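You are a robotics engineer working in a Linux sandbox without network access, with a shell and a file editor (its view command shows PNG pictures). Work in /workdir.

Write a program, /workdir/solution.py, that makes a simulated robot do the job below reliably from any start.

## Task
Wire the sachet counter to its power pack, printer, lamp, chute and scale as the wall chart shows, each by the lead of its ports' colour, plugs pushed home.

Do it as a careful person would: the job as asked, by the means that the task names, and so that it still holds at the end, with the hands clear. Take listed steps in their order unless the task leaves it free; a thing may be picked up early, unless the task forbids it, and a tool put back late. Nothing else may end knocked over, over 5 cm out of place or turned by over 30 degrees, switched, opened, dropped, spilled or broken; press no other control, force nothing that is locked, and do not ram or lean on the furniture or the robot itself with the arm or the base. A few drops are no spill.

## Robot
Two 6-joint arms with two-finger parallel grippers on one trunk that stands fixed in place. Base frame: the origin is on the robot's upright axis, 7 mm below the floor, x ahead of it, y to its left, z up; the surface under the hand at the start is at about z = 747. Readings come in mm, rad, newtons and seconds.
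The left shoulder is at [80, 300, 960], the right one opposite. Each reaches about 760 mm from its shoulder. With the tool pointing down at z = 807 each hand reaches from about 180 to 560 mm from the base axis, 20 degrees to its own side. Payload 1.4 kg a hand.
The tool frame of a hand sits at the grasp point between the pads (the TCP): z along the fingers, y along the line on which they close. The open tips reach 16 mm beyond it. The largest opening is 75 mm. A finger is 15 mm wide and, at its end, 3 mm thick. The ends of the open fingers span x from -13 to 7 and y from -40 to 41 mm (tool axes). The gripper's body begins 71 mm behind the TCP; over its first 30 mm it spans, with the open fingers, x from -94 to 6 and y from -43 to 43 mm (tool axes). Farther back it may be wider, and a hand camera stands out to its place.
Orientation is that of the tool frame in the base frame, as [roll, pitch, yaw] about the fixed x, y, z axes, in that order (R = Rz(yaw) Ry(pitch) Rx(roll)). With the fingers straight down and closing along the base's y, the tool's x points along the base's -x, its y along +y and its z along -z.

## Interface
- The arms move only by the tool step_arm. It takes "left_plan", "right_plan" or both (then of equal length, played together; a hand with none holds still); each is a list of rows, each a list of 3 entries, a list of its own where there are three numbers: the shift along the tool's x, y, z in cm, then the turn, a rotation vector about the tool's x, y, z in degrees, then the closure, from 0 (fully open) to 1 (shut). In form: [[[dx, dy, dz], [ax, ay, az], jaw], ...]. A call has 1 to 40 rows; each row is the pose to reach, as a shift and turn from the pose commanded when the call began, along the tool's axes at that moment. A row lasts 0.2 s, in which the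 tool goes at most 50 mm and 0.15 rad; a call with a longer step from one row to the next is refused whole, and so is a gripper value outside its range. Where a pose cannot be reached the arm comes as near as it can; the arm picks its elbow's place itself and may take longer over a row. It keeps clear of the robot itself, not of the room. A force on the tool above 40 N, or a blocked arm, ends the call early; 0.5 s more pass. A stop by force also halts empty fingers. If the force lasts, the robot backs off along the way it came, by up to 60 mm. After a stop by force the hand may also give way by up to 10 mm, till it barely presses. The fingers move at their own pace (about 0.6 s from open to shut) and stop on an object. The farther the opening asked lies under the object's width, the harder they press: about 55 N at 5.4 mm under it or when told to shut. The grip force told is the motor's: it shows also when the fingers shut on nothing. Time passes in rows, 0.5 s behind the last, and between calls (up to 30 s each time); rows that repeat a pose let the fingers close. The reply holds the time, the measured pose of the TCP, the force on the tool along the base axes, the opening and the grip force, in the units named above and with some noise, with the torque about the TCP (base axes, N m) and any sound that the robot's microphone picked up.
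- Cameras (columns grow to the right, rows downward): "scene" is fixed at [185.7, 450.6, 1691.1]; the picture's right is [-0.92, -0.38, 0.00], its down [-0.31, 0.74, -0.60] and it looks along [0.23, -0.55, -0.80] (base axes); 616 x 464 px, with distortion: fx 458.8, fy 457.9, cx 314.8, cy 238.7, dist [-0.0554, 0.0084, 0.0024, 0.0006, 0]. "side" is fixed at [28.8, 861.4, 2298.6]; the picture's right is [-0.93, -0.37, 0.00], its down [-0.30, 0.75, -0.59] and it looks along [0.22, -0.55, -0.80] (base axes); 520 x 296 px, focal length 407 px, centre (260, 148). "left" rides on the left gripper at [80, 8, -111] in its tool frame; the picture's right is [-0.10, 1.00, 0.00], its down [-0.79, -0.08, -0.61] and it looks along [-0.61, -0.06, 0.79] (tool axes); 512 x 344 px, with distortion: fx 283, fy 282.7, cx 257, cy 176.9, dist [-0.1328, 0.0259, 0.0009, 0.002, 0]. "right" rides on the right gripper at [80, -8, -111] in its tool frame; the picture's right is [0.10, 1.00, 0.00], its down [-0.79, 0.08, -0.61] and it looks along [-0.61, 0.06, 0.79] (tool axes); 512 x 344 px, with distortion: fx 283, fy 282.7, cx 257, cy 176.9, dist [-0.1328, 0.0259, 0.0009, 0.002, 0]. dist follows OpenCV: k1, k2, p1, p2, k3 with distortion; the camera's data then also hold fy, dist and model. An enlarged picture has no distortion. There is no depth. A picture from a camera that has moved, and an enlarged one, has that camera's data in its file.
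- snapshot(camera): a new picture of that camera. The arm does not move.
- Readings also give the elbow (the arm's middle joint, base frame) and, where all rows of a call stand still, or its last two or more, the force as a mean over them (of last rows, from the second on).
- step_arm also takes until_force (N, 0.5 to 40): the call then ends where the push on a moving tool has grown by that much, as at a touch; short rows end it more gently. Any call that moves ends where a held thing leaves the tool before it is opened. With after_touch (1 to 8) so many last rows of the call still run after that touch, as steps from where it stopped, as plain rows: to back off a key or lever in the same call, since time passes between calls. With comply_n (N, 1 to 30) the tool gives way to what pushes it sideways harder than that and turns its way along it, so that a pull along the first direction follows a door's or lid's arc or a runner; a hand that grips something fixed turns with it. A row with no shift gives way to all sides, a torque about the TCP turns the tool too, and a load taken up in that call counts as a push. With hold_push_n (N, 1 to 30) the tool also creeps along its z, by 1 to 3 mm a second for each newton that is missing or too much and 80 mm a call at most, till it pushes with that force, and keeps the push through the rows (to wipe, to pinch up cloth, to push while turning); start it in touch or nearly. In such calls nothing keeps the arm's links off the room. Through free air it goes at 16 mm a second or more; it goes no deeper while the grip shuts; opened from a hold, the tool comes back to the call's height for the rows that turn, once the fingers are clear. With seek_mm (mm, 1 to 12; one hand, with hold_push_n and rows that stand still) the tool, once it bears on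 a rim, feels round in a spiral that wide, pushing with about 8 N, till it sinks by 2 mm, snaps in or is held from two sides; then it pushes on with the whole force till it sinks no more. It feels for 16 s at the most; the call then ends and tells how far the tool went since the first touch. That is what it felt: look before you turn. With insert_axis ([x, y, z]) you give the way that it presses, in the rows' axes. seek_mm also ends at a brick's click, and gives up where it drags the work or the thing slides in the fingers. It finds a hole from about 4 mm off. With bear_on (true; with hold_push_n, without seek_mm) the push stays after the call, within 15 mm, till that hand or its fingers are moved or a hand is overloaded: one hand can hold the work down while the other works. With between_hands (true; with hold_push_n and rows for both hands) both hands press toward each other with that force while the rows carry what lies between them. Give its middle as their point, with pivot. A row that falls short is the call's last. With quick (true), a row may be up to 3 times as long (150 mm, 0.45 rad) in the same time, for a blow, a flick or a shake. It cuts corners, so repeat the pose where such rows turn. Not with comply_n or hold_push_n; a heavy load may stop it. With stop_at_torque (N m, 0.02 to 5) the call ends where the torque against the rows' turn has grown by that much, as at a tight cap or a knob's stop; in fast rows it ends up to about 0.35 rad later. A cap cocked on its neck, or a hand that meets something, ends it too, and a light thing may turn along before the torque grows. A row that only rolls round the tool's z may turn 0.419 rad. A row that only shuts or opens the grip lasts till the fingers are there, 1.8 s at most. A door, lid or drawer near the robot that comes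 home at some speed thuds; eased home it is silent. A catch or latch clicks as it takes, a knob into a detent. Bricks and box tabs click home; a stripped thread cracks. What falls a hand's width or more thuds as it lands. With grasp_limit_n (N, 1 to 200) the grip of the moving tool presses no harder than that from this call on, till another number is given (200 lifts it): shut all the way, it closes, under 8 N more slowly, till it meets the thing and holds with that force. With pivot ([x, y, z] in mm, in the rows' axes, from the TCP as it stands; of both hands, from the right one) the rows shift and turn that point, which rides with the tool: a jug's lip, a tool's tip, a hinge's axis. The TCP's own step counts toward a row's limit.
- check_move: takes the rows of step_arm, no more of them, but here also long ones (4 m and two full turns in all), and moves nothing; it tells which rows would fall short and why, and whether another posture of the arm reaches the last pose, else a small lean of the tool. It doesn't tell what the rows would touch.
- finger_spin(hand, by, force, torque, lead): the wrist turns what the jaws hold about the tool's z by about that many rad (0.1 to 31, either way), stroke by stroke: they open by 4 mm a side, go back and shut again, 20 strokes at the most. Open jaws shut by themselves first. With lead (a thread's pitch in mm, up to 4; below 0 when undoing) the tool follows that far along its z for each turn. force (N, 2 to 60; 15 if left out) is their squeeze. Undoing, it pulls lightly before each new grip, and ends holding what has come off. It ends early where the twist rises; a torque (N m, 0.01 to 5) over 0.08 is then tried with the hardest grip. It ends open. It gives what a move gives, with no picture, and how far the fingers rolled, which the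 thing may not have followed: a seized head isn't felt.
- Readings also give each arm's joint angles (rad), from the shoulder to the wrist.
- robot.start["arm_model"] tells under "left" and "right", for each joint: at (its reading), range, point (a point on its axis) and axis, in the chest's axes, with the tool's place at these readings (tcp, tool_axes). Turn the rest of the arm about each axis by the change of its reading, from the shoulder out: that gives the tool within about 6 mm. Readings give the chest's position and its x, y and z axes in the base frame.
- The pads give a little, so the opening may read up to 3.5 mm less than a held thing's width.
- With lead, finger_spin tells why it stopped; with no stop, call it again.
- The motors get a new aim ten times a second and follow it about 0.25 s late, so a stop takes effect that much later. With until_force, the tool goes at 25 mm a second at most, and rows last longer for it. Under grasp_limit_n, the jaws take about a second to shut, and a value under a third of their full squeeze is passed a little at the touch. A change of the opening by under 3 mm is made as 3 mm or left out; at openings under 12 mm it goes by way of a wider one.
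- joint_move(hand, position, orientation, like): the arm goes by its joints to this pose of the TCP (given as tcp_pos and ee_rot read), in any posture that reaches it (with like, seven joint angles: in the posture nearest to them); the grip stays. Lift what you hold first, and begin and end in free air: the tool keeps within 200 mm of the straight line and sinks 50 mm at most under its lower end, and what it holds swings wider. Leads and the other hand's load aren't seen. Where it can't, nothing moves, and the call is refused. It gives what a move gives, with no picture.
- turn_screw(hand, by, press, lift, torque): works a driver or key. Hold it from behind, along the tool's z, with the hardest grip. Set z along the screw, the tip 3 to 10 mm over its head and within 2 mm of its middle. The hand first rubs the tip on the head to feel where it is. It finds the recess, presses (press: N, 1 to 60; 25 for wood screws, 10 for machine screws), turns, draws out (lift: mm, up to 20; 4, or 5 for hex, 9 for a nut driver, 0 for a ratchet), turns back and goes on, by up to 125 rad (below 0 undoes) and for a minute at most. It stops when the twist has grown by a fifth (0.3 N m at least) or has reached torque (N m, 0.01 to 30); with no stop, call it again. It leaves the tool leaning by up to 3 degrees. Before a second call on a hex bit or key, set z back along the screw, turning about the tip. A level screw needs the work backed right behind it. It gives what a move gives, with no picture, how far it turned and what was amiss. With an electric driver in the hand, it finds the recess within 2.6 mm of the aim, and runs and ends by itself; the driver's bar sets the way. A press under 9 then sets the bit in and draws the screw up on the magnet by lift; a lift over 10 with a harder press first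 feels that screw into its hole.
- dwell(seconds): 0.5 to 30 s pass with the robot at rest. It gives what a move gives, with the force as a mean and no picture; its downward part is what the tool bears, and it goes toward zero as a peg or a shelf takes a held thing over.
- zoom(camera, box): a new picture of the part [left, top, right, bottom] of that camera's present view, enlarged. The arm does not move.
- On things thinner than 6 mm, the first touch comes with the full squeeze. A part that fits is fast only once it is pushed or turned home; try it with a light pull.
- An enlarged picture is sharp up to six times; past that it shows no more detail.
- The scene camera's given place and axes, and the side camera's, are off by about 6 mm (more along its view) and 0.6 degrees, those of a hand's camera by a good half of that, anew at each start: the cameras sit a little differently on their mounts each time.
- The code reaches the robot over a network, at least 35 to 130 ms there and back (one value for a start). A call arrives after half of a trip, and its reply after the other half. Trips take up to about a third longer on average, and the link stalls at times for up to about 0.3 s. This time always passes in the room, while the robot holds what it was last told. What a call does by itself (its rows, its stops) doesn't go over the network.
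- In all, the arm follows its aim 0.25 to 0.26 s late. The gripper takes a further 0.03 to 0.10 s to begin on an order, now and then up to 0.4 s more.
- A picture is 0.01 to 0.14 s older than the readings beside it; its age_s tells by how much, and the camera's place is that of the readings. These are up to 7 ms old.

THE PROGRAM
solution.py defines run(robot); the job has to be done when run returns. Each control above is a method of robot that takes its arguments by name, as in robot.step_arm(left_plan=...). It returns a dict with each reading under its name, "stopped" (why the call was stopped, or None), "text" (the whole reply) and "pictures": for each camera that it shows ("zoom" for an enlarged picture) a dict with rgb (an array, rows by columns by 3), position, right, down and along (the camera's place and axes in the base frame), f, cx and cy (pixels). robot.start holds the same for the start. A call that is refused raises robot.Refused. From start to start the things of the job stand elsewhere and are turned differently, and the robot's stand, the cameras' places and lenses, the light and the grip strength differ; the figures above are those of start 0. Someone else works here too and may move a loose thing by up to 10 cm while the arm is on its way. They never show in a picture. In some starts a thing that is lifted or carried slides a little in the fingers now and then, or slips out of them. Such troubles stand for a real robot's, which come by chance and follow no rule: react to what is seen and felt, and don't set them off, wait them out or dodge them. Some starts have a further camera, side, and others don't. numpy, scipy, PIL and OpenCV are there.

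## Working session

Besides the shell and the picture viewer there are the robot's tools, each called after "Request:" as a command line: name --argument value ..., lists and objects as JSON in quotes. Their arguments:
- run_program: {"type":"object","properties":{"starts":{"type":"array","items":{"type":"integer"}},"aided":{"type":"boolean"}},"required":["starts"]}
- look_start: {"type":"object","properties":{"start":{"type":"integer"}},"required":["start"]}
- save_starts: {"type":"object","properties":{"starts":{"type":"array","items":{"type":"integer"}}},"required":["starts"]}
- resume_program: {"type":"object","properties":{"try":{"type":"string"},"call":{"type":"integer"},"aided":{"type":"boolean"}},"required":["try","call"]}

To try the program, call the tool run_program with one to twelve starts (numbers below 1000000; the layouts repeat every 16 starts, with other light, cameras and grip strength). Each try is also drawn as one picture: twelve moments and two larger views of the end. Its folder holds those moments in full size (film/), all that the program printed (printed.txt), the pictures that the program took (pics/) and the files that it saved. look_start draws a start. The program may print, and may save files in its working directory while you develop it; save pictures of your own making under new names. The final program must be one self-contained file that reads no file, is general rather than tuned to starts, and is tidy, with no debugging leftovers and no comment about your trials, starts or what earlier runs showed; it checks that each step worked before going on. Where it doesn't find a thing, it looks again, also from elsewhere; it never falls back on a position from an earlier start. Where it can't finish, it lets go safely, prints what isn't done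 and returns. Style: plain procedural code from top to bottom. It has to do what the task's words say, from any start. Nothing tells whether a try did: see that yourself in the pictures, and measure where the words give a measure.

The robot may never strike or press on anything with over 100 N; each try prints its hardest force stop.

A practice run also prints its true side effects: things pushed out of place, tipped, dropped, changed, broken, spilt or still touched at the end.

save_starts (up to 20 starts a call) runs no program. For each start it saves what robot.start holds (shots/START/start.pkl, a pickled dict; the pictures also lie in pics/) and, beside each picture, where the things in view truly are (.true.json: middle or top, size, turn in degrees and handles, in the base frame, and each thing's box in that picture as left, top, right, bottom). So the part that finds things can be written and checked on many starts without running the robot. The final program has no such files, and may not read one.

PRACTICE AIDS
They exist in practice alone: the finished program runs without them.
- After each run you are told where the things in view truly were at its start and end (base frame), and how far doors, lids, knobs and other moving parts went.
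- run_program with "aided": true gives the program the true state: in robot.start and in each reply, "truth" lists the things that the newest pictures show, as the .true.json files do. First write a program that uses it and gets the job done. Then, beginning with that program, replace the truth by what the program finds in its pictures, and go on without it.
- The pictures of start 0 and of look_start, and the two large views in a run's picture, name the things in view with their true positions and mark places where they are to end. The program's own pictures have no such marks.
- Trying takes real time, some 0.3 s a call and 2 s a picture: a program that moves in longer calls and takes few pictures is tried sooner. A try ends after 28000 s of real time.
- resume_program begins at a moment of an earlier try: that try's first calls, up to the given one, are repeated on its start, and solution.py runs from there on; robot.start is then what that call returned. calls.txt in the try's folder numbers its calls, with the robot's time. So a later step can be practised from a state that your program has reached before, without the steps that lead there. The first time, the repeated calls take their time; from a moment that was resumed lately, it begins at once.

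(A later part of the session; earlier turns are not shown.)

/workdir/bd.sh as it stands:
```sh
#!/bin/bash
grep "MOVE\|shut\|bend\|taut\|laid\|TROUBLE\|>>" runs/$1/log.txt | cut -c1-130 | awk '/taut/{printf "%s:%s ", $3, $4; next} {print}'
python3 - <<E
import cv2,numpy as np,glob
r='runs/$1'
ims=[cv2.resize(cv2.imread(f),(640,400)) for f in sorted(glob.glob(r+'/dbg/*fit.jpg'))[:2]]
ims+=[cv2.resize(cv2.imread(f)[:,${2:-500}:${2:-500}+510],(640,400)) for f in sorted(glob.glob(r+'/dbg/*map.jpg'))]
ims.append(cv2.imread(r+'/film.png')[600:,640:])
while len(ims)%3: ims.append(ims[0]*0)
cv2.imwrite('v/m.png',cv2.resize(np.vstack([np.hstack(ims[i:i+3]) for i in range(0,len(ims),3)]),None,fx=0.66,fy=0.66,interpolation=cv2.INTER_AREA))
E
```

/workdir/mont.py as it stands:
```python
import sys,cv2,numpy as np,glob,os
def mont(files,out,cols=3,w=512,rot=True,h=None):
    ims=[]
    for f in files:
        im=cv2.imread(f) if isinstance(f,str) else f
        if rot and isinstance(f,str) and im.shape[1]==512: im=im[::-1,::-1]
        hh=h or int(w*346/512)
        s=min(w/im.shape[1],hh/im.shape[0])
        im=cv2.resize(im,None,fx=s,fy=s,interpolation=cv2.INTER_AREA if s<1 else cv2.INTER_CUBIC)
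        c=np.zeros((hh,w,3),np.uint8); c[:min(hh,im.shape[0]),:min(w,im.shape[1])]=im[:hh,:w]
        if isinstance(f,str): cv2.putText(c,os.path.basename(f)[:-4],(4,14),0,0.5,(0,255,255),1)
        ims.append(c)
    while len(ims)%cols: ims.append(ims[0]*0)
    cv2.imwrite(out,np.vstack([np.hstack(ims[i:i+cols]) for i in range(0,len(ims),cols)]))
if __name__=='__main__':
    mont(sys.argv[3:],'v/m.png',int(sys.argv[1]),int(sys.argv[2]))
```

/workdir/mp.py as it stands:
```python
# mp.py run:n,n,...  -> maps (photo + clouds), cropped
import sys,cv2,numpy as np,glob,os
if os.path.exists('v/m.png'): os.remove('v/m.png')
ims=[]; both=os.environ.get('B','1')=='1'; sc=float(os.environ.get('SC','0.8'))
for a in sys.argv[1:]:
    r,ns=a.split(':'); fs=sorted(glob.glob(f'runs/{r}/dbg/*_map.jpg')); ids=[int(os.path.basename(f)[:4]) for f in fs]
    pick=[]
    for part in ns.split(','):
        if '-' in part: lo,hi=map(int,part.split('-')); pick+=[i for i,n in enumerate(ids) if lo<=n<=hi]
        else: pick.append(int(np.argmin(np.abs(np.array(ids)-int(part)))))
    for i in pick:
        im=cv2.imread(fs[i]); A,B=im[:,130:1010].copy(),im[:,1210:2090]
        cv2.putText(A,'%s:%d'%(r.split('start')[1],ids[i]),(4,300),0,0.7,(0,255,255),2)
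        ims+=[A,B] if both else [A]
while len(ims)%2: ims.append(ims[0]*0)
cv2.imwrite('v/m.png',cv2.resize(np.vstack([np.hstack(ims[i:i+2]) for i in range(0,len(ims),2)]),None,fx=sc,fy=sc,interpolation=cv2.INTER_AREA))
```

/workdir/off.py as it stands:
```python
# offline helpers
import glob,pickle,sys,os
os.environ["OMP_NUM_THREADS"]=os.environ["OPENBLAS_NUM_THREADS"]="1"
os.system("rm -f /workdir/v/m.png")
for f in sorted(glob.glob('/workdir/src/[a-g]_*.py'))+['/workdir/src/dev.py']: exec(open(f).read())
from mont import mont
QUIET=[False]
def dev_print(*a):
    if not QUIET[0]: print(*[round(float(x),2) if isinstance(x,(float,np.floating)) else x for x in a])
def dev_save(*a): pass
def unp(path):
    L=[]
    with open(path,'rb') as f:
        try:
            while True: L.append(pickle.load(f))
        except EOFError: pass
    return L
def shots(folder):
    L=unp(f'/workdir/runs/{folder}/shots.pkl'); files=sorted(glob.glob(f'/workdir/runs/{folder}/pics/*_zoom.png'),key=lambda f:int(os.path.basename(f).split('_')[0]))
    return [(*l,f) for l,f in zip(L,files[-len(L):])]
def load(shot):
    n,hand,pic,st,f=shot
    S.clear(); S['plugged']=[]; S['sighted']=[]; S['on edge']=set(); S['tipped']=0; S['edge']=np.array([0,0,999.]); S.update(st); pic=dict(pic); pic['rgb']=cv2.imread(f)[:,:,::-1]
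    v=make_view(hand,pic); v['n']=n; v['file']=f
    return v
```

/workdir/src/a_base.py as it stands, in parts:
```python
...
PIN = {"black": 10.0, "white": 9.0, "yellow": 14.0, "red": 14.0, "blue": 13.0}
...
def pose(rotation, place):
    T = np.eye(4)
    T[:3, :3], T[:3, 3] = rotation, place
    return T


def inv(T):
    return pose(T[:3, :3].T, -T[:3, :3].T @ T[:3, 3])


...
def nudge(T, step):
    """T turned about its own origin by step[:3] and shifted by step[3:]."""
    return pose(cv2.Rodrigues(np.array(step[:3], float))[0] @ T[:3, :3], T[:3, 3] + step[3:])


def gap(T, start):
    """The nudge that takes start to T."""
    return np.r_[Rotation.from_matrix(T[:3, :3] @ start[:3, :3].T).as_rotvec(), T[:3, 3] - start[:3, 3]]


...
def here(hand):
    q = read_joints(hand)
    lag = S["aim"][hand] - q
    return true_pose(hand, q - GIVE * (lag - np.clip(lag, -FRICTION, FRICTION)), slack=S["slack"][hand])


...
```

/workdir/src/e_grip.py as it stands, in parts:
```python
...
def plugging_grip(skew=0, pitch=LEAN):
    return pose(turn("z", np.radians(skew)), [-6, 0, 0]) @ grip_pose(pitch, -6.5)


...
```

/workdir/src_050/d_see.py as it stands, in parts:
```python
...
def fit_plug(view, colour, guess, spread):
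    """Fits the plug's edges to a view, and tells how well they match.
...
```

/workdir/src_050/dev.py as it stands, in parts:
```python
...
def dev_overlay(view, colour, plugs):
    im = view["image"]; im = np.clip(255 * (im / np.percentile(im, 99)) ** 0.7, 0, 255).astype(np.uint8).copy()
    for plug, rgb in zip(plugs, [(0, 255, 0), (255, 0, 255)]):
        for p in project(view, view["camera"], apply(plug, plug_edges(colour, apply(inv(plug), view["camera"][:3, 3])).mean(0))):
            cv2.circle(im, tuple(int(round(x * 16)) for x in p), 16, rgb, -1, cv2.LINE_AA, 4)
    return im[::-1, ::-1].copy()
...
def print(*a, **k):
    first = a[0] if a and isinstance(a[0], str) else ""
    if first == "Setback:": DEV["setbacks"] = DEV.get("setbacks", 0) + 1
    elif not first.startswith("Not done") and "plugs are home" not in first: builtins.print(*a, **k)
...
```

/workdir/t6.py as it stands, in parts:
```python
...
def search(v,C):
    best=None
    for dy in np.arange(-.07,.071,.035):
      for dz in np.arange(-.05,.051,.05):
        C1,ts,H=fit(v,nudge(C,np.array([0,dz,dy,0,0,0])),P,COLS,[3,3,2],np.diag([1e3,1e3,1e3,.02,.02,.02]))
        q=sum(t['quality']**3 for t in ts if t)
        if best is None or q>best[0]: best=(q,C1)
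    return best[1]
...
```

Request:
resume_program --try "024_start43" --call 680

```text
start 43: the program ran to its end; ended at 1040 s after 204 calls; force stops 0; side effects: none; picture: runs/061_start43/film.png
truly, at the start (base frame, mm): black lead middle [384.0, 93.0, 746.0]; black plug middle [364.0, 287.0, 749.0], turned -18.0 degrees; black plug middle [351.0, -115.0, 750.0], turned 157.0 degrees; white lead middle [438.0, 28.0, 745.0]; white plug middle [438.0, 221.0, 750.0], turned -29.0 degrees; white plug middle [419.0, -183.0, 749.0], turned 162.0 degrees; yellow lead middle [281.0, -45.0, 745.0]; yellow plug middle [254.0, 169.0, 749.0], turned -11.0 degrees; yellow plug middle [312.0, -260.0, 749.0], turned -170.0 degrees; red lead middle [503.0, -73.0, 745.0]; red plug middle [506.0, 145.0, 749.0], turned -1.0 degrees; red plug middle [501.0, -291.0, 749.0], turned 178.0 degrees; blue lead middle [380.0, -7.0, 746.0]; blue plug middle [408.0, 208.0, 750.0], turned -12.0 degrees; blue plug middle [374.0, -224.0, 749.0], turned -180.0 degrees; large check weight middle [511.0, 410.0, 775.0], turned 2.0 degrees
truly, at the end (base frame, mm): black lead middle [449.0, 148.0, 755.0]; black plug middle [505.0, 322.0, 783.0], turned -87.0 degrees; black plug middle [444.0, -65.0, 749.0], turned -178.0 degrees; white lead middle [413.0, 155.0, 773.0]; white plug middle [508.0, 219.0, 782.0], turned -88.0 degrees; white plug middle [513.0, 74.0, 783.0], turned 92.0 degrees; yellow lead middle [281.0, -45.0, 745.0]; yellow plug middle [254.0, 169.0, 749.0], turned -11.0 degrees; yellow plug middle [312.0, -260.0, 749.0], turned -170.0 degrees; red lead middle [431.0, -157.0, 761.0]; red plug middle [519.0, -26.0, 783.0], turned -88.0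 degrees; red plug middle [524.0, -233.0, 782.0], turned -88.0 degrees; blue lead middle [421.0, -213.0, 759.0]; blue plug middle [468.0, -83.0, 753.0], turned 57.0 degrees; blue plug middle [528.0, -351.0, 783.0], turned -88.0 degrees; large check weight middle [511.0, 410.0, 775.0], turned 2.0 degrees
home 0 plugged 6 setbacks 2
```

```bash
cd /workdir && ./bd.sh 061_start43
```

```text
[800.0|698] MOVE right blue 4 behind 0 [array([ -78., -162.,   45.]), array([-150.,  -85.,   40.])] grip [ 0.5  0.  -0.9] 43 
[820.5|708]   shut 12.1 2.96
[822.3|709]   bend -1 [-5.42  4.55  7.07] 23.67
307:6.8 317:6.28 327:6.18 337:6.92 347:6.4 357:6.65 367:5.5 377:6.1 387:8.34 397:11.71 407:16.91 417:22.75 [843.2|728]   laid 62.0 [-0.63 -0.15 -0.32  0.53 -0.99 -0.01] 12.1
[863.6|751] MOVE right blue 4 behind 0 [array([-161.,  -83.,   -5.])] grip [ 0.7  0.  -0.7] 9 
[887.0|767]   shut 16.1 2.22
[999.0|846] TROUBLE the blue plug does not go in
[1021.8|874] MOVE right blue 4 behind 0 [array([ -63., -104.,  -40.]), array([ -90., -210.,  -80.])] grip [ 0.3  0.4 -0.9] 38 
[1035.7|880] TROUBLE no room to take the blue lead
```

```bash
cd /workdir && grep -v "steer\|plug blue\|  fit\|lean" runs/061_start43/log.txt | awk -F'[|\\]]' '$2>766 && $2<848' | cut -c1-130 | head -60; python3 mont.py 3 420 $(ls runs/061_start43/dbg/*fit.jpg | sed -n '2,4p') $(ls runs/061_start43/dbg/*map.jpg | tail -0) ; cp v/m.png v/m2.png; B=0 SC=0.716 python3 mp.py 061_start43:751,874; python3 -c "
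import cv2,numpy as np
a=cv2.imread('v/m.png');b=cv2.imread('v/m2.png');w=min(a.shape[1],b.shape[1]);cv2.imwrite('v/m.png',np.vstack([a[:,:w],b[:,:w]]))"
```

```text
[887.0|767]   shut 16.1 2.22
[892.0|772]   held [ 0.62 -5.98  0.7   4.48  0.25  2.1 ] 16.1
[892.0|773]   port 4 [-0.27 -0.18 -0.92] {2: 0.96, 3: 0.71, 7: 0.94}
[899.0|778]   touch [0.28 1.76 0.24]
[901.0|779]   push 5 [0.89 0.04 0.78] [-8.02 -1.3   0.5 ] [0.64 0.69 0.65]
[902.7|780]   push 9 [0.68 0.48 0.96] [-9.21 -0.88  0.1 ] [0.67 0.83 0.41]
[904.5|781]   push 13 [0.63 0.31 1.22] [-14.32  -1.52  -0.3 ] [0.64 0.69 0.22]
[907.9|784]   held [ 1.72 -1.82  0.43  5.11  0.28  0.65] 16.1
[907.9|785]   port 4 [-0.52  0.96 -0.09] {2: 0.97, 4: 0.92, 7: 0.94}
[913.9|790]   touch [0.51 2.83 0.7 ]
[915.9|791]   push 5 [1.64 1.48 1.27] [-6.71 -0.72  0.5 ] [0.11 0.47 0.79]
[917.7|792]   push 9 [1.26 1.85 1.83] [-10.62  -1.87   0.6 ] [-0.08  0.73  0.86]
[919.5|793]   push 13 [1.38 1.67 1.85] [-12.22  -1.85   0.2 ] [-0.09  0.7   0.83]
[923.0|796]   held [ 0.51  0.02 -0.04  8.84  0.04 -1.01] 16.1
[923.0|797]   port 4 [-0.27  0.68  0.28] {2: 0.97, 4: 0.92, 7: 0.94}
[930.5|803]   touch [ 1.61  0.89 -0.  ]
[932.5|804]   push 5 [4.56 0.35 2.5 ] [-6.51 -0.82 -0.4 ] [-0.08 -0.36  0.23]
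[934.3|805]   push 9 [ 4.67 -0.18  2.6 ] [-13.11  -0.74   0.7 ] [-0.23  0.04  0.1 ]
[936.1|806]   push 13 [ 4.74 -0.46  2.56] [-16.82  -1.49   0.  ] [-0.22  0.01 -0.05]
[937.9|807]   push 17 [ 4.76 -0.46  2.28] [-22.23  -2.02   1.4 ] [-0.3  -0.06 -0.11]
[939.7|808]   push 20 [ 4.77 -0.46  2.52] [-20.72  -1.84  -1.  ] [-0.27  0.06 -0.18]
[941.3|809]   push 20 [ 5.97 -1.99  2.75] [-23.71  -0.3    2.6 ] [-0.57 -1.25 -0.56]
[942.9|810]   push 20 [ 4.49 -0.56  1.92] [-21.93  -2.23   0.2 ] [-1.05  2.22 -0.03]
[944.4|811]   push 21 [ 6.21 -1.63  2.61] [-26.59   0.63   4.3 ] [-0.96  1.11 -0.48]
[949.0|813]   pull 4 [-19.53  -5.22 -19.62]
[950.2|815]   held [-1.56 -3.42 -0.56  8.37  0.3   0.58] 16.1
[950.2|816]   port 4 [-0.37  0.75  0.05] {2: 0.97, 4: 0.93, 7: 0.95}
[954.7|819]   touch [ 0.72  1.27 -0.64]
[956.7|820]   push 5 [4.61 0.78 3.06] [-6.91 -0.51  0.6 ] [-0.11 -0.19 -0.02]
[958.7|821]   push 9 [4.55 0.45 2.82] [-9.83 -2.68  0.1 ] [-0.61  0.17  0.18]
[960.5|822]   push 13 [4.72 0.37 3.09] [-15.92  -1.7    0.2 ] [-0.66  0.15  0.28]
[962.3|823]   push 17 [ 4.56 -0.03  2.96] [-19.43  -2.26   0.1 ] [-0.74  0.09  0.28]
[964.0|824]   push 20 [ 4.72 -0.22  2.5 ] [-24.73  -1.89   2.4 ] [-0.71  0.11  0.31]
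[965.6|825]   push 20 [ 5.7  -0.54  3.07] [-24.33  -2.     5.3 ] [-0.51 -0.69  0.35]
[967.2|826]   push 20 [ 4.52 -0.33  2.16] [-21.82  -1.83   0.5 ] [-0.52  2.67  0.75]
[968.8|827]   push 21 [ 6.35 -1.81  2.85] [-24.81  -0.59   4.8 ] [-0.84  1.67  0.4 ]
[973.5|829]   pull 4 [-21.75  -3.09 -19.09]
[974.8|831]   held [-0.08  1.06 -0.51  9.6   0.4  -1.03] 16.1
[974.8|832]   port 4 [-0.31  0.71 -0.08] {2: 0.96, 4: 0.92, 7: 0.93}
[979.3|835]   touch [1.97 0.85 1.25]
[981.3|836]   push 5 [5.42 0.74 4.21] [-6.12 -1.32  0.6 ] [-0.1  -0.3   0.36]
[983.0|837]   push 9 [5.71 0.5  4.23] [-9.62 -1.78  1.6 ] [-0.34  0.04  0.11]
[984.8|838]   push 13 [5.67 0.05 4.21] [-17.23  -2.28   1.  ] [-0.49  0.12 -0.03]
[986.6|839]   push 17 [ 5.52 -0.26  4.35] [-20.72  -1.54   1.3 ] [-0.48  0.04 -0.07]
[988.4|840]   push 20 [ 5.64 -0.57  4.18] [-23.22  -1.81   1.1 ] [-0.5   0.11 -0.24]
[990.0|841]   push 20 [ 7.03 -1.65  4.99] [-25.7    0.12   2.6 ] [-0.52 -0.87 -0.45]
[991.6|842]   push 20 [ 5.47 -0.55  3.64] [-23.12  -1.31   0.4 ] [-0.62  2.56 -0.12]
[993.2|843]   push 21 [ 7.05 -1.77  4.13] [-25.2    0.32   4.1 ] [-0.58  1.34 -0.43]
[997.8|845]   pull 4 [-20.49  -3.06 -17.99]
[999.0|846] TROUBLE the blue plug does not go in
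```

View /workdir/v/m.png

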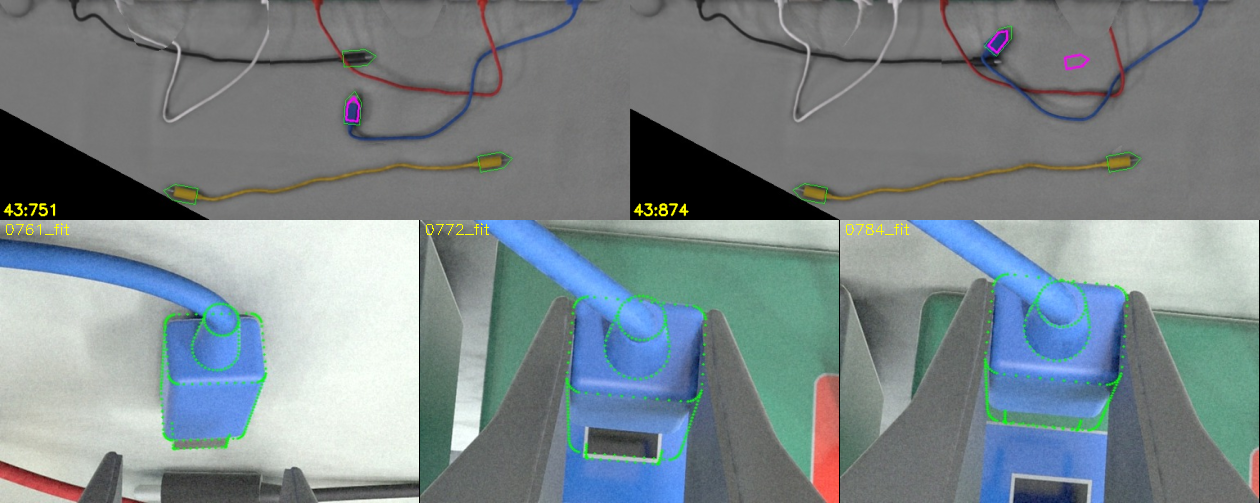

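```bash
cd /workdir && sed -n '/^def plug_edges/,$p' src/d_see.py; grep -h "held\|  fit" runs/057*/log.txt runs/058*/log.txt runs/060*/log.txt runs/061*/log.txt | cut -c1-100 | head -36
```

```text
def plug_edges(colour, eye):
    """The edges of a plug that show from eye (in the plug's frame), as short pieces."""
    pieces = []
    for part, solid in enumerate(plug_solids(colour)):
        rear, front = np.split(solid, 2)
        facing = np.sum(np.cross(np.roll(rear, -1, 0) - rear, front - rear) * (eye - rear), axis=1) > 0
        lines = [np.stack([rear, np.roll(rear, -1, 0)], 1)[facing | (eye[0] < rear[0, 0])],
                 np.stack([front, np.roll(front, -1, 0)], 1)[facing | (eye[0] > front[0, 0])],
                 np.stack([rear, front], 1)[facing != np.roll(facing, 1)]]
        for a, b in np.concatenate(lines):
            points = np.linspace(a, b, 2 + int(np.linalg.norm(b - a) / 1.5))
            pieces += [(part, *pair) for pair in zip(points, points[1:])]
    parts, starts, ends = map(np.array, zip(*pieces))
    rays = starts[:, None] + np.arange(1, 45)[:, None] * eye / np.linalg.norm(eye)
    inside = box_distance(rays[..., 1], rays[..., 2], WIDTH[colour] / 2, RADIUS, RADIUS) < 0
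    shown = (parts == 0) | ~(inside & (np.abs(rays[..., 0]) < BODY)).any(1)
    return np.stack([starts, ends])[:, shown]


def edge_field(image):
    """The strength and the doubled direction of the edges in a picture, whatever their contrast."""
    dy, dx = np.gradient(cv2.GaussianBlur(np.log(image + 15), (0, 0), 1.6), axis=(0, 1))
    energy = (dx * dx + dy * dy).sum(2)
    scale = cv2.GaussianBlur(energy, (0, 0), 4) + 4 * np.median(energy) + 1e-5
    return np.dstack([(dx * dx - dy * dy).sum(2), 2 * (dx * dy).sum(2)]) / scale[..., None]


def fit_plug(view, colour, guess, spread):
    """Fits the plug's edges to a view, and tells how well they match.

    spread is how far off the guess may be: roll, pitch and yaw in degrees, then x, y and z,
    all along the plug's own axes.
    """
    spread = np.r_[np.radians(spread[:3]), spread[3:]]
    field, random = edge_field(view["image"]), np.random.default_rng(0)
    samples, plug = 1.3 * random.normal(size=(3000, 6)), guess
    for blur in (0.9, 0.7, 0.5, 0.4, 0.3, 0.2, 0.2, 0.12, 0.12):
        turns = Rotation.from_rotvec(samples[:, :3] * spread[:3]).as_matrix()
        eye = apply(inv(plug), view["camera"][:3, 3])
        edges = plug_edges(colour, eye)[:, None] @ turns.transpose(0, 2, 1) + (samples[:, 3:] * spread[3:])[:, None]
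        starts, ends = project(view, inv(guess) @ view["camera"], edges)
        sigma = blur * view["f"] / np.linalg.norm(eye)
        found = sample(cv2.GaussianBlur(field, (0, 0), sigma), (starts + ends) / 2) * np.hypot(1, sigma / 1.5)
        u, v = np.moveaxis(ends - starts, -1, 0)
        length = np.hypot(u, v) + 1e-6
        match = (((v * v - u * u) * found[..., 0] - 2 * u * v * found[..., 1]) / length).sum(1) / length.sum(1)
        order = np.argsort((samples ** 2).sum(1) / 2 - 30 * match)
        best = samples[order[:40]]
        plug = guess @ nudge(np.eye(4), best[0] * spread)
        samples = np.r_[best, np.repeat(best, 25, 0) + random.normal(size=(1000, 40)) @ (best - best.mean(0)) / 10]
    dev_fit([view], colour, guess, plug, match[order[0]])  # DEV
    return plug, match[order[0]]


[1688.7|83]   fit white [ 0.01  2.35 -2.09 -5.28 -0.05  0.02] 1.43
[1691.6|86]   fit white [-0.19  0.49 -0.09  0.01  0.7   2.03] 1.59
[1703.4|96]   fit white [ 0.22  4.47 -0.22 -0.43 -0.24 -1.86] 0.73
[1703.4|96]   fit white [ 0.2   4.27 -0.25  0.27 -0.27 -2.03] 0.73
[1703.4|96]   held [ 0.22  4.45 -0.22  1.4  -0.24 -1.86] 16.0
[1716.7|106]   fit white [-0.24 -4.02  0.31  1.07  0.34  1.97] 0.79
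[1716.7|106]   fit white [ 1.75 -4.31  0.01  2.67  0.1   1.76] 0.87
[1716.7|106]   held [ 1.95  0.15 -0.28  3.83 -0.16 -0.28] 16.0
[1174.4|1008]   fit blue [-0.01  1.39 -3.96 -6.76 -0.78 -0.01] 1.47
[1177.3|1011]   fit blue [-2.41 -0.2   0.1   0.02 -1.45  1.98] 1.42
[1191.1|1021]   fit blue [ 0.49  0.89 -0.36  0.52 -0.22  0.5 ] 0.74
[1191.1|1021]   fit blue [-0.2  -6.59 -0.04  2.75 -0.25  2.19] 0.83
[1191.1|1021]   held [-0.2  -6.55 -0.04  5.25 -0.25  2.19] 15.8
[1206.8|1034]   fit blue [ 1.47  7.05  0.69  1.55  0.63 -3.  ] 1.09
[1206.8|1034]   held [ 1.23  0.47  0.71  8.8   0.37 -0.42] 15.8
[1112.8|880]   fit blue [ 0.01  5.05 -1.62 -0.39  1.1   0.01] 0.92
[1116.2|883]   fit blue [ 0.71 10.12 -0.4  -0.01  2.22  4.99] 1.16
[1131.6|894]   fit blue [-0.06 -1.36  0.02 -0.15 -0.17 -2.47] 0.57
[1131.6|894]   fit blue [-0.15  8.71  0.15  4.71 -0.12  6.91] 1.36
[1131.6|894]   held [-0.14  8.67  0.15 14.77 -0.12  6.91] 16.1
[1199.5|944]   fit yellow [ 0.   -0.64 -0.66 -5.15  0.37 -0.  ] 1.75
[1202.3|947]   fit yellow [-0.19  0.16 -0.06 -0.01 -1.6   2.65] 1.8
[1218.4|958]   fit yellow [-0.56 -0.14  1.1   0.83 -0.17  0.14] 1.15
[1218.4|958]   held [-0.56 -0.14  1.09  3.72 -0.17  0.14] 11.3
[876.5|758]   fit blue [-0.01  1.6  -2.39 -6.49 -0.32 -0.01] 0.99
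[879.4|761]   fit blue [-7.66 -0.74 -1.09  0.01 -0.24  2.89] 1.32
[892.0|772]   fit blue [-0.22 -5.49  0.28  0.8  -0.01  2.46] 0.69
[892.0|772]   fit blue [ 0.62 -6.02  0.7   2.25  0.25  2.1 ] 0.75
[892.0|772]   held [ 0.62 -5.98  0.7   4.48  0.25  2.1 ] 16.1
[907.9|784]   fit blue [ 1.12  4.17 -0.35  1.08 -0.   -1.5 ] 0.84
[907.9|784]   held [ 1.72 -1.82  0.43  5.11  0.28  0.65] 16.1
[923.0|796]   fit blue [ 0.    2.82 -0.09  0.57 -0.23 -0.46] 0.55
[923.0|796]   fit blue [-1.21  1.85 -0.48  4.5  -0.32 -1.77] 0.69
[923.0|796]   held [ 0.51  0.02 -0.04  8.84  0.04 -1.01] 16.1
[950.2|815]   fit blue [ 0.15  0.14 -0.2   1.21  0.25  0.21] 0.59
[950.2|815]   fit blue [-2.09 -3.46 -0.52  1.53  0.27  1.59] 0.71
```

```bash
cd /workdir && cat > t70.py <<'E'
exec(open('off.py').read())
QUIET[0]=True
def dev_fit(*a): pass
ims=[]
for f,colour,ns in (('061_start43','blue',(772,784,796)),('057_start4004','white',(96,106)),('058_start215','blue',(1021,))):
    for s in shots(f):
        if s[0] in ns:
            v=load(s); hand=s[1]; nominal=here(hand)@inv(plugging_grip())
            out=[]
            for pitch in (0,10):
              for x in (3,8):
                for z in (0,4):
                    g=nominal@nudge(np.eye(4),np.array([0,pitch/57.3,0,x,0,z]))
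                    p,m=fit_plug(v,colour,g,[3,5,1.5,3,1,2]); out.append((m,p))
            out.sort(key=lambda o:-o[0])
            print(f,s[0],[ (round(m,2),(gap(inv(nominal)@p,np.eye(4))*[57,57,57,1,1,1]).round(1).tolist()) for m,p in out[:2]],[round(m,2) for m,p in out])
            ims.append(dev_overlay(v,colour,[out[0][1]])[:,:,::-1])
mont(ims,'v/m.png',3,460)
E
python3 t70.py
```

```text
061_start43 772 [(0.98, [1.4, -0.3, -0.3, 11.1, 0.3, -1.8]), (0.94, [1.0, 0.8, -0.4, 10.2, 0.2, -1.3])] [0.98, 0.94, 0.94, 0.94, 0.93, 0.92, 0.91, 0.8]
061_start43 784 [(1.12, [0.6, 0.6, -0.2, 10.7, 0.4, -1.5]), (1.11, [0.7, 0.6, -0.1, 10.6, 0.4, -1.5])] [1.12, 1.11, 1.11, 1.09, 1.06, 1.06, 1.05, 1.04]
061_start43 796 [(0.76, [0.7, 12.8, -0.4, 10.6, 0.1, -3.9]), (0.75, [0.1, -0.3, -0.4, 10.6, 0.0, -1.4])] [0.76, 0.75, 0.74, 0.73, 0.72, 0.71, 0.7, 0.65]
057_start4004 96 [(0.96, [2.1, -6.0, -0.3, 5.7, -0.4, 0.8]), (0.95, [1.8, -6.0, -0.3, 5.3, -0.3, 1.0])] [0.96, 0.95, 0.94, 0.92, 0.91, 0.87, 0.86, 0.86]
057_start4004 106 [(0.91, [2.7, -0.3, -0.3, 5.7, -0.2, -0.7]), (0.9, [0.8, -0.9, -0.6, 10.8, -0.2, -1.9])] [0.91, 0.9, 0.9, 0.9, 0.89, 0.89, 0.87, 0.86]
058_start215 1021 [(1.14, [1.3, -0.5, -0.7, 15.1, 0.2, -2.1]), (1.09, [0.6, -0.1, -0.8, 14.2, 0.2, -1.9])] [1.14, 1.09, 1.08, 1.07, 1.0, 0.99, 0.98, 0.97]
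```

View /workdir/v/m.png

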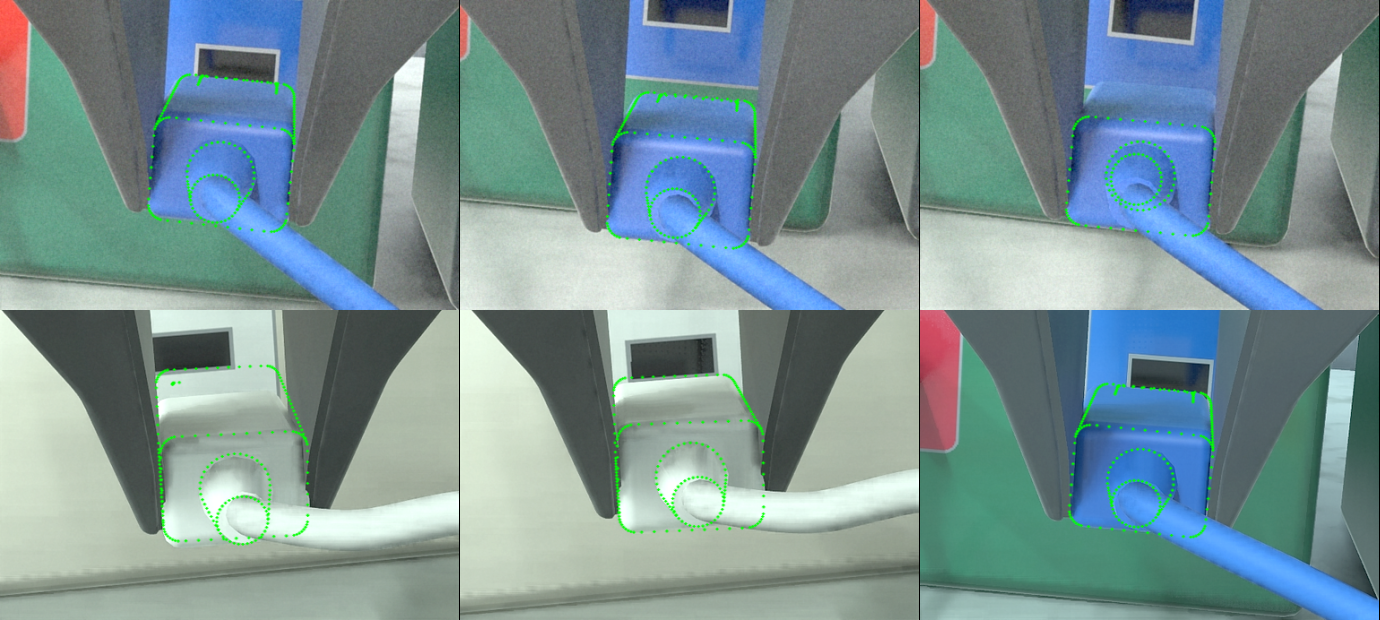

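```bash
cd /workdir && cat > t71.py <<'E'
exec(open('off.py').read())
import re
from multiprocessing import Pool
QUIET[0]=True
def dev_fit(*a): pass
def work(f):
    lines=open(f'runs/{f}/log.txt').read().split('\n'); sh={s[0]:s for s in shots(f)}; out=[]; colour=None
    for i,l in enumerate(lines):
        m=re.search(r'MOVE \w+ (\w+)',l)
        if m: colour=m[1]; first=True
        if ' shut ' in l: along=float(l.split()[-1])
        if '  held' in l and first:
            first=False
            n=int(l.split('|')[1].split(']')[0]); s=sh[n]; v=load(s); hand=s[1]
            depth=None
            for j in range(i+1,len(lines)):
                if '  held' in lines[j] or 'MOVE' in lines[j]: break
                if 'snap' in lines[j]: depth=float(re.search(r'push \d+ \[ *(\S+)',lines[j+1])[1])-PIN[colour] if 'push' in lines[j+1] else 0; break
            nominal=here(hand)@inv(plugging_grip())@pose(np.eye(3),[along,0,0])
            sp=np.array([1.5,3,0.8,1,0.5,1.5])
            a=fit_plug(v,colour,nominal,sp); b=fit_plug(v,colour,nominal,2*sp); c=fit_plug(v,colour,nominal@pose(np.eye(3),[8,0,0]),[1.5,3,0.8,3,0.5,1.5])
            g=lambda p:(gap(inv(nominal)@p,np.eye(4))*[57,57,57,1,1,1])[[1,3,5]]
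            out.append((f,n,colour,depth,[(m,g(p)) for p,m in (a,b,c)]))
    return out
fs=[os.path.basename(d) for d in sorted(glob.glob('runs/048_*')+glob.glob('runs/041_*'))]+['057_start4004','058_start215','060_start3005','061_start43']
with Pool(2) as P: R=sum(P.map(work,fs),[])
pickle.dump(R,open('cache/held.pkl','wb'))
print(len(R),'first-try failures',sum(r[3] is None for r in R))
for f,n,c,d,F in R:
    if d is None or F[2][0]>F[0][0]+0.08: print(f[4:],n,c,d and round(d,1),*['%.2f %s'%(m,g.round(1)) for m,g in F])
E
time python3 t71.py
```

```text
251 first-try failures 48
start2996 193 white None 0.70 [-5.1  0.1  2.4] 0.86 [-7.3  2.9  1.6] 0.92 [-8.   5.3  0.9]
start2996 531 blue 1.1 1.18 [ 0.9  1.7 -0.1] 1.36 [ 0.7  4.  -0.6] 1.38 [ 0.5  5.2 -0.9]
start2996 697 blue 0.1 0.83 [1.8 1.6 0.1] 1.00 [ 1.4  4.6 -0.7] 1.06 [ 0.8  7.1 -1.3]
start2997 119 red -2.7 1.30 [1.2 1.8 0.6] 1.42 [0.9 3.7 0.2] 1.42 [ 0.7  5.2 -0.1]
start2997 219 white None 0.82 [1.1 0.6 0.5] 0.84 [0.8 1.5 0.3] 0.82 [ 0.   6.5 -0.7]
start2997 518 black None 1.12 [-0.4  0.8 -0.2] 1.13 [-0.5  1.  -0.2] 1.04 [-0.8  3.5 -0.7]
start2998 667 white None 0.91 [-3.1  1.5  1.1] 0.99 [-3.6  3.5  0.6] 1.11 [-0.7  9.3 -1.8]
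start2998 737 blue -0.2 1.12 [0.7 2.9 0.2] 1.37 [ 0.4  5.5 -0.5] 1.37 [ 0.1  7.  -0.8]
start2998 786 blue -2.7 0.90 [0.7 0.9 0.8] 1.02 [ 0.2  4.8 -0.2] 1.11 [-0.7  8.4 -1.2]
start2999 150 red None 1.34 [-0.9 -0.1  0.2] 1.34 [-0.9  0.   0.2] 1.33 [-1.   0.6  0. ]
start2999 357 red 1.6 1.25 [ 0.1 -2.  -0.1] 1.60 [ 0.4 -4.8  0.7] 1.57 [ 0.5 -4.5  0.5]
start2999 759 blue -0.0 0.86 [0.6 1.5 0.1] 0.97 [ 0.2  2.9 -0.3] 0.98 [-0.6  6.3 -1.3]
start3000 545 blue 1.1 1.12 [0.7 2.5 0.1] 1.31 [ 0.4  4.9 -0.4] 1.33 [ 0.1  6.2 -0.7]
start3000 595 blue -2.2 0.79 [0.1 0.9 0.2] 0.92 [ 0.   4.  -0.4] 1.00 [-0.7  8.5 -1.5]
start3000 737 white -0.1 0.95 [-0.1  2.   0.2] 1.09 [-0.3  4.2 -0.3] 1.04 [-0.5  6.6 -1. ]
start3000 842 white -1.4 0.87 [ 2.6  1.8 -0.5] 1.01 [ 1.9  4.2 -1.2] 1.01 [ 1.4  6.1 -1.7]
start3003 442 white None 0.79 [2.4 1.4 0.4] 0.92 [ 2.   3.8 -0.2] 1.09 [ 0.6  8.8 -1.5]
start3003 506 white None 1.34 [-4.3  0.2  0.7] 1.34 [-4.4  0.1  0.7] 1.30 [-4.5  1.   0.4]
start3003 744 blue -2.9 1.01 [1.1 0.9 0.3] 1.36 [ 0.7  5.7 -0.9] 1.37 [ 0.5  6.7 -1.1]
start3003 798 blue 3.6 0.84 [0.4 1.  0.1] 0.88 [-0.1  2.4 -0.4] 0.93 [-1.4  8.3 -2.1]
start3004 531 blue 0.2 1.06 [1.5 2.2 1.3] 1.27 [1.3 5.3 0.6] 1.29 [1.1 6.7 0.2]
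start3004 745 white 1.7 1.00 [-1.3  1.3  2. ] 1.19 [4.3 3.2 0.2] 1.18 [ 4.   5.2 -0.2]
start3005 250 white None 0.83 [-2.9  1.   2.5] 1.00 [-3.5  4.3  1.8] 1.03 [-4.1  6.7  1.2]
start3005 496 blue -0.7 1.10 [ 0.1  2.  -0.3] 1.38 [-0.3  4.8 -0.9] 1.39 [-0.4  5.6 -1.1]
start3008 152 red None 1.54 [-0.3 -1.1 -0.1] 1.59 [-0.2 -1.9  0.1] 1.51 [-0.4 -0.7 -0.2]
start3008 752 blue -1.6 1.07 [0.3 2.8 0.4] 1.23 [0.1 4.8 0. ] 1.30 [-0.1  6.8 -0.4]
start3008 837 blue -0.3 0.83 [-0.1  1.7 -0.1] 1.00 [-0.3  5.2 -0.7] 1.09 [-0.7  7.5 -1.2]
start3008 927 white None 0.77 [1.6 0.8 1.1] 1.00 [-6.7  1.8  3.1] 1.03 [ 0.6 10.1 -0.9]
start3009 117 blue -2.6 0.92 [0.5 1.7 0.4] 1.25 [ 0.2  6.1 -0.5] 1.28 [ 0.1  7.1 -0.8]
start3009 433 white 0.4 1.03 [-2.6  1.5  0.9] 1.13 [-3.1  3.3  0.5] 1.22 [-0.8  8.1 -1.5]
start3015 650 blue 0.1 1.08 [0.2 1.9 1.3] 1.32 [0.1 4.5 0.7] 1.32 [-0.4  7.2  0. ]
start3015 702 blue -0.4 0.76 [0.4 1.9 0.9] 0.93 [-0.3  4.9  0.1] 1.04 [-0.9  9.3 -0.9]
start3019 209 red -4.4 1.02 [0.8 0.9 0.5] 1.27 [0.1 3.6 0.1] 1.14 [ 0.2  5.6 -0.5]
start3019 294 white None 0.91 [-0.3  0.6  1.4] 0.92 [-0.5  1.3  1.2] 0.77 [-1.2  7.1 -0.2]
start3019 394 white -2.4 0.88 [2.4 1.  1.5] 0.95 [-3.7  3.4  2.6] 1.07 [ 1.3 10.1 -0.7]
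start3019 690 blue None 0.92 [ 1.9  2.2 -0.1] 1.09 [ 1.7  4.7 -0.6] 1.15 [ 1.6  6.2 -0.9]
start3019 802 blue None 1.14 [ 0.6  1.4 -0.3] 1.18 [ 0.5  2.3 -0.5] 1.16 [ 0.2  4.2 -1. ]
start3019 907 blue None 0.74 [ 0.5  1.7 -0.3] 0.92 [ 0.2  5.1 -1. ] 1.05 [-0.6  8.4 -1.9]
start3005 115 red None 1.20 [-0.6 -2.8 -1.2] 1.56 [-0.3 -5.5 -0.6] 1.53 [-0.2 -5.2 -0.7]
start3005 221 white None 0.87 [-3.5  1.2  1.4] 0.92 [-3.7  2.6  1.1] 0.84 [-3.9  5.1  0.4]
start3005 375 white 1.1 0.88 [-0.3  1.3 -0.1] 0.96 [-0.6  2.9 -0.5] 0.98 [-1.8  6.  -1.3]
start3005 510 black None 1.22 [-0.5  0.1  0.3] 1.24 [-0.5  0.3  0.2] 1.18 [-0.7  1.2  0. ]
start3005 639 blue None 0.84 [1.1 1.  1.3] 0.92 [1.2 3.  0.8] 1.22 [ 0.5 12.7 -1.1]
start3005 700 blue None 0.67 [1.4 0.7 0.8] 0.83 [ 0.8  4.  -0.1] 1.00 [-0.4  9.9 -1.6]
start3005 835 yellow None 1.21 [-0.2  1.1  0.4] 1.23 [-0.4  1.7  0.3] 1.17 [-0.6  3.6 -0.2]
start3021 485 black None 1.16 [-0.2 -0.   0. ] 1.16 [-0.2 -0.1  0.1] 1.09 [-0.3  1.3 -0.3]
start3021 583 black None 1.14 [-0.1  0.3  0.6] 1.14 [-0.2  0.6  0.5] 1.07 [-0.6  2.4  0.1]
start3021 727 blue 0.5 1.22 [ 0.4  1.8 -1. ] 1.31 [ 0.2  3.4 -1.4] 1.32 [ 0.1  4.4 -1.6]
start3021 854 blue 2.0 0.78 [ 0.6  1.4 -0.3] 0.95 [ 0.3  5.1 -1.1] 1.07 [-0.1  8.3 -1.8]
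start3023 735 blue 0.4 0.96 [-0.5  1.6  0.7] 1.16 [-0.8  4.7  0. ] 1.23 [-1.1  6.9 -0.6]
start3028 155 white None 0.83 [-2.   1.3  1.4] 0.87 [-2.1  2.5  1.1] 0.93 [-2.7  7.3  0.1]
start3028 493 blue 0.8 0.97 [ 0.7  2.7 -0. ] 1.25 [ 0.3  5.  -0.5] 1.25 [ 0.2  6.3 -0.8]
start3028 741 blue -2.5 0.82 [0.7 1.  0.2] 1.02 [-0.2  5.3 -0.5] 1.10 [-0.6  7.5 -1. ]
start3028 991 yellow None 1.55 [-0.8  0.6  0.4] 1.58 [-0.8  0.8  0.4] 1.53 [-0.9  1.4  0.3]
start3029 117 red None 1.19 [1.3 1.8 1. ] 1.43 [0.9 5.  0.3] 1.45 [0.7 6.4 0. ]
start3029 224 white None 0.95 [-4.   1.6  1.3] 1.02 [-4.3  3.2  1. ] 1.00 [-4.5  5.7  0.6]
start3029 335 white None 0.87 [-1.   1.7  1.9] 0.97 [-1.5  3.9  1.4] 1.11 [ 0.2  9.4 -0.5]
start3029 438 blue 0.5 0.94 [2.5 1.4 0.6] 1.09 [2.3 3.7 0.1] 1.09 [ 2.2  5.7 -0.4]
start3029 541 black None 1.22 [ 0.3  0.8 -0.6] 1.24 [ 0.2  1.4 -0.7] 1.21 [ 0.1  2.1 -0.9]
start3030 294 red -3.3 1.22 [-0.8  1.1  0.3] 1.44 [-0.9  2.   0.2] 1.31 [-1.   4.  -0.3]
start3030 346 blue -1.1 1.02 [ 0.8  2.6 -0.1] 1.27 [ 0.5  5.3 -0.7] 1.32 [ 0.4  6.7 -1.1]
start3030 577 blue -0.5 0.87 [0.5 2.1 0.3] 1.04 [ 0.2  4.7 -0.3] 1.14 [-0.2  8.1 -1.1]
start3030 663 white None 0.64 [1.2 0.5 0.8] 0.70 [1.  2.2 0.4] 0.73 [-0.4  9.9 -1.5]
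start3030 800 white -2.2 0.88 [2.2 1.2 0.5] 0.97 [2.  2.7 0.1] 1.09 [ 0.2  8.1 -1.4]
start3031 395 white 0.1 0.99 [0.8 1.2 0.8] 1.06 [0.3 3.  0.3] 1.11 [-0.7  6.8 -0.5]
start3031 530 yellow None 1.34 [-0.3 -0.5 -0.2] 1.42 [-0.2 -0.6 -0.2] 1.29 [-0.4  0.3 -0.4]
start3031 885 blue -1.3 0.99 [ 1.2  2.5 -0.2] 1.26 [ 1.   5.7 -1. ] 1.30 [ 0.9  7.  -1.3]
start3031 1049 blue 3.4 0.76 [ 0.8  1.5 -0.2] 0.97 [ 0.2  5.5 -1.1] 1.10 [-0.5  8.5 -1.9]
start3032 364 blue -0.8 1.04 [0.1 1.  0.3] 1.27 [ 0.1  4.6 -0.5] 1.37 [-0.3  7.1 -1.1]
start3032 414 blue -2.4 0.91 [0.7 0.8 0.3] 1.06 [ 0.7  4.2 -0.4] 1.13 [ 0.1  8.  -1.4]
start3032 589 black None 0.95 [0.6 1.  0.7] 0.98 [0.5 2.  0.4] 0.92 [ 0.1  4.2 -0.1]
start3035 447 white None 0.98 [-3.1  1.2  2.2] 1.02 [-3.5  2.5  1.9] 1.10 [ 1.2  9.8 -1.3]
start3035 612 blue None 0.86 [1.3 1.7 0. ] 1.22 [ 1.5  5.  -0.6] 1.18 [ 1.   7.3 -1. ]
start3035 1092 blue 0.0 0.78 [-0.3  1.6 -0.4] 0.92 [-0.6  4.5 -1. ] 1.00 [-1.   7.6 -1.7]
start3037 244 white None 0.90 [-3.6  1.   0.8] 0.93 [-3.9  2.3  0.5] 0.93 [-4.4  4.5 -0. ]
start3037 426 black None 1.36 [ 0.  -0.1 -0. ] 1.38 [ 0.1 -0.2 -0. ] 1.34 [-0.1  0.6 -0.2]
start3037 530 blue None 0.98 [0.5 0.8 1.1] 0.96 [0.5 2.4 0.7] 1.18 [-0.1  9.9 -0.9]
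start3037 622 blue None 0.86 [-0.8  0.1  3.8] 0.93 [-1.8  2.3  3. ] 1.00 [-4.   9.6  1.3]
start3047 465 white None 1.00 [-2.3  1.1  0.3] 1.03 [-2.5  1.7  0.2] 0.95 [-3.   4.1 -0.5]
start3047 646 white None 0.78 [-2.1  1.5 -0. ] 0.89 [-1.9  3.4 -0.8] 0.91 [ 1.6  6.4 -2.6]
start3047 882 blue None 0.96 [-2.   1.   2.9] 1.23 [-2.4  6.8  1.9] 1.29 [-2.5  9.5  1.2]
start3047 1075 blue None 0.91 [-0.4  0.9  2.4] 0.94 [-0.5  2.2  2.1] 1.08 [-1.1 11.9  0.2]
start3051 297 white None 1.04 [-1.2 -0.8  0.7] 1.12 [ 2.9 -1.9 -0.3] 0.90 [-1.9  4.4 -0.5]
start3051 404 white None 0.89 [1.5 0.7 0.9] 0.93 [1.4 1.6 0.7] 0.88 [ 0.9  5.7 -0.3]
start3051 648 white 0.3 1.03 [ 1.6  1.1 -0.1] 1.09 [ 1.1  2.9 -0.6] 1.11 [ 0.1  6.1 -1.5]
start3051 735 blue None 1.15 [ 0.9  1.5 -0.4] 1.29 [ 0.7  3.3 -0.8] 1.30 [ 0.4  4.8 -1.2]
start3051 859 blue None 0.83 [0.  1.5 0.3] 1.03 [-0.8  5.7 -0.7] 1.12 [-1.3  8.6 -1.5]
start4004 96 white None 0.72 [ 4.2  0.  -1.9] 0.72 [ 4.4 -0.2 -2. ] 0.85 [-6.5  6.4  0.3]
start215 1021 blue None 0.74 [0.8 0.5 0.5] 0.88 [-6.2  1.5  2.4] 1.17 [-0.7 13.1 -2.3]
start3005 894 blue 9.1 0.57 [-1.5 -0.2 -2.4] 1.33 [8.8 4.7 6.9] 1.45 [8.8 6.2 6.6]
start43 772 blue None 0.69 [-5.4  1.   2.4] 0.76 [-6.2  2.8  1.9] 0.98 [-0.3  9.2 -1.8]
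real	1m57.439s
user	3m38.208s
sys	0m7.921s
```

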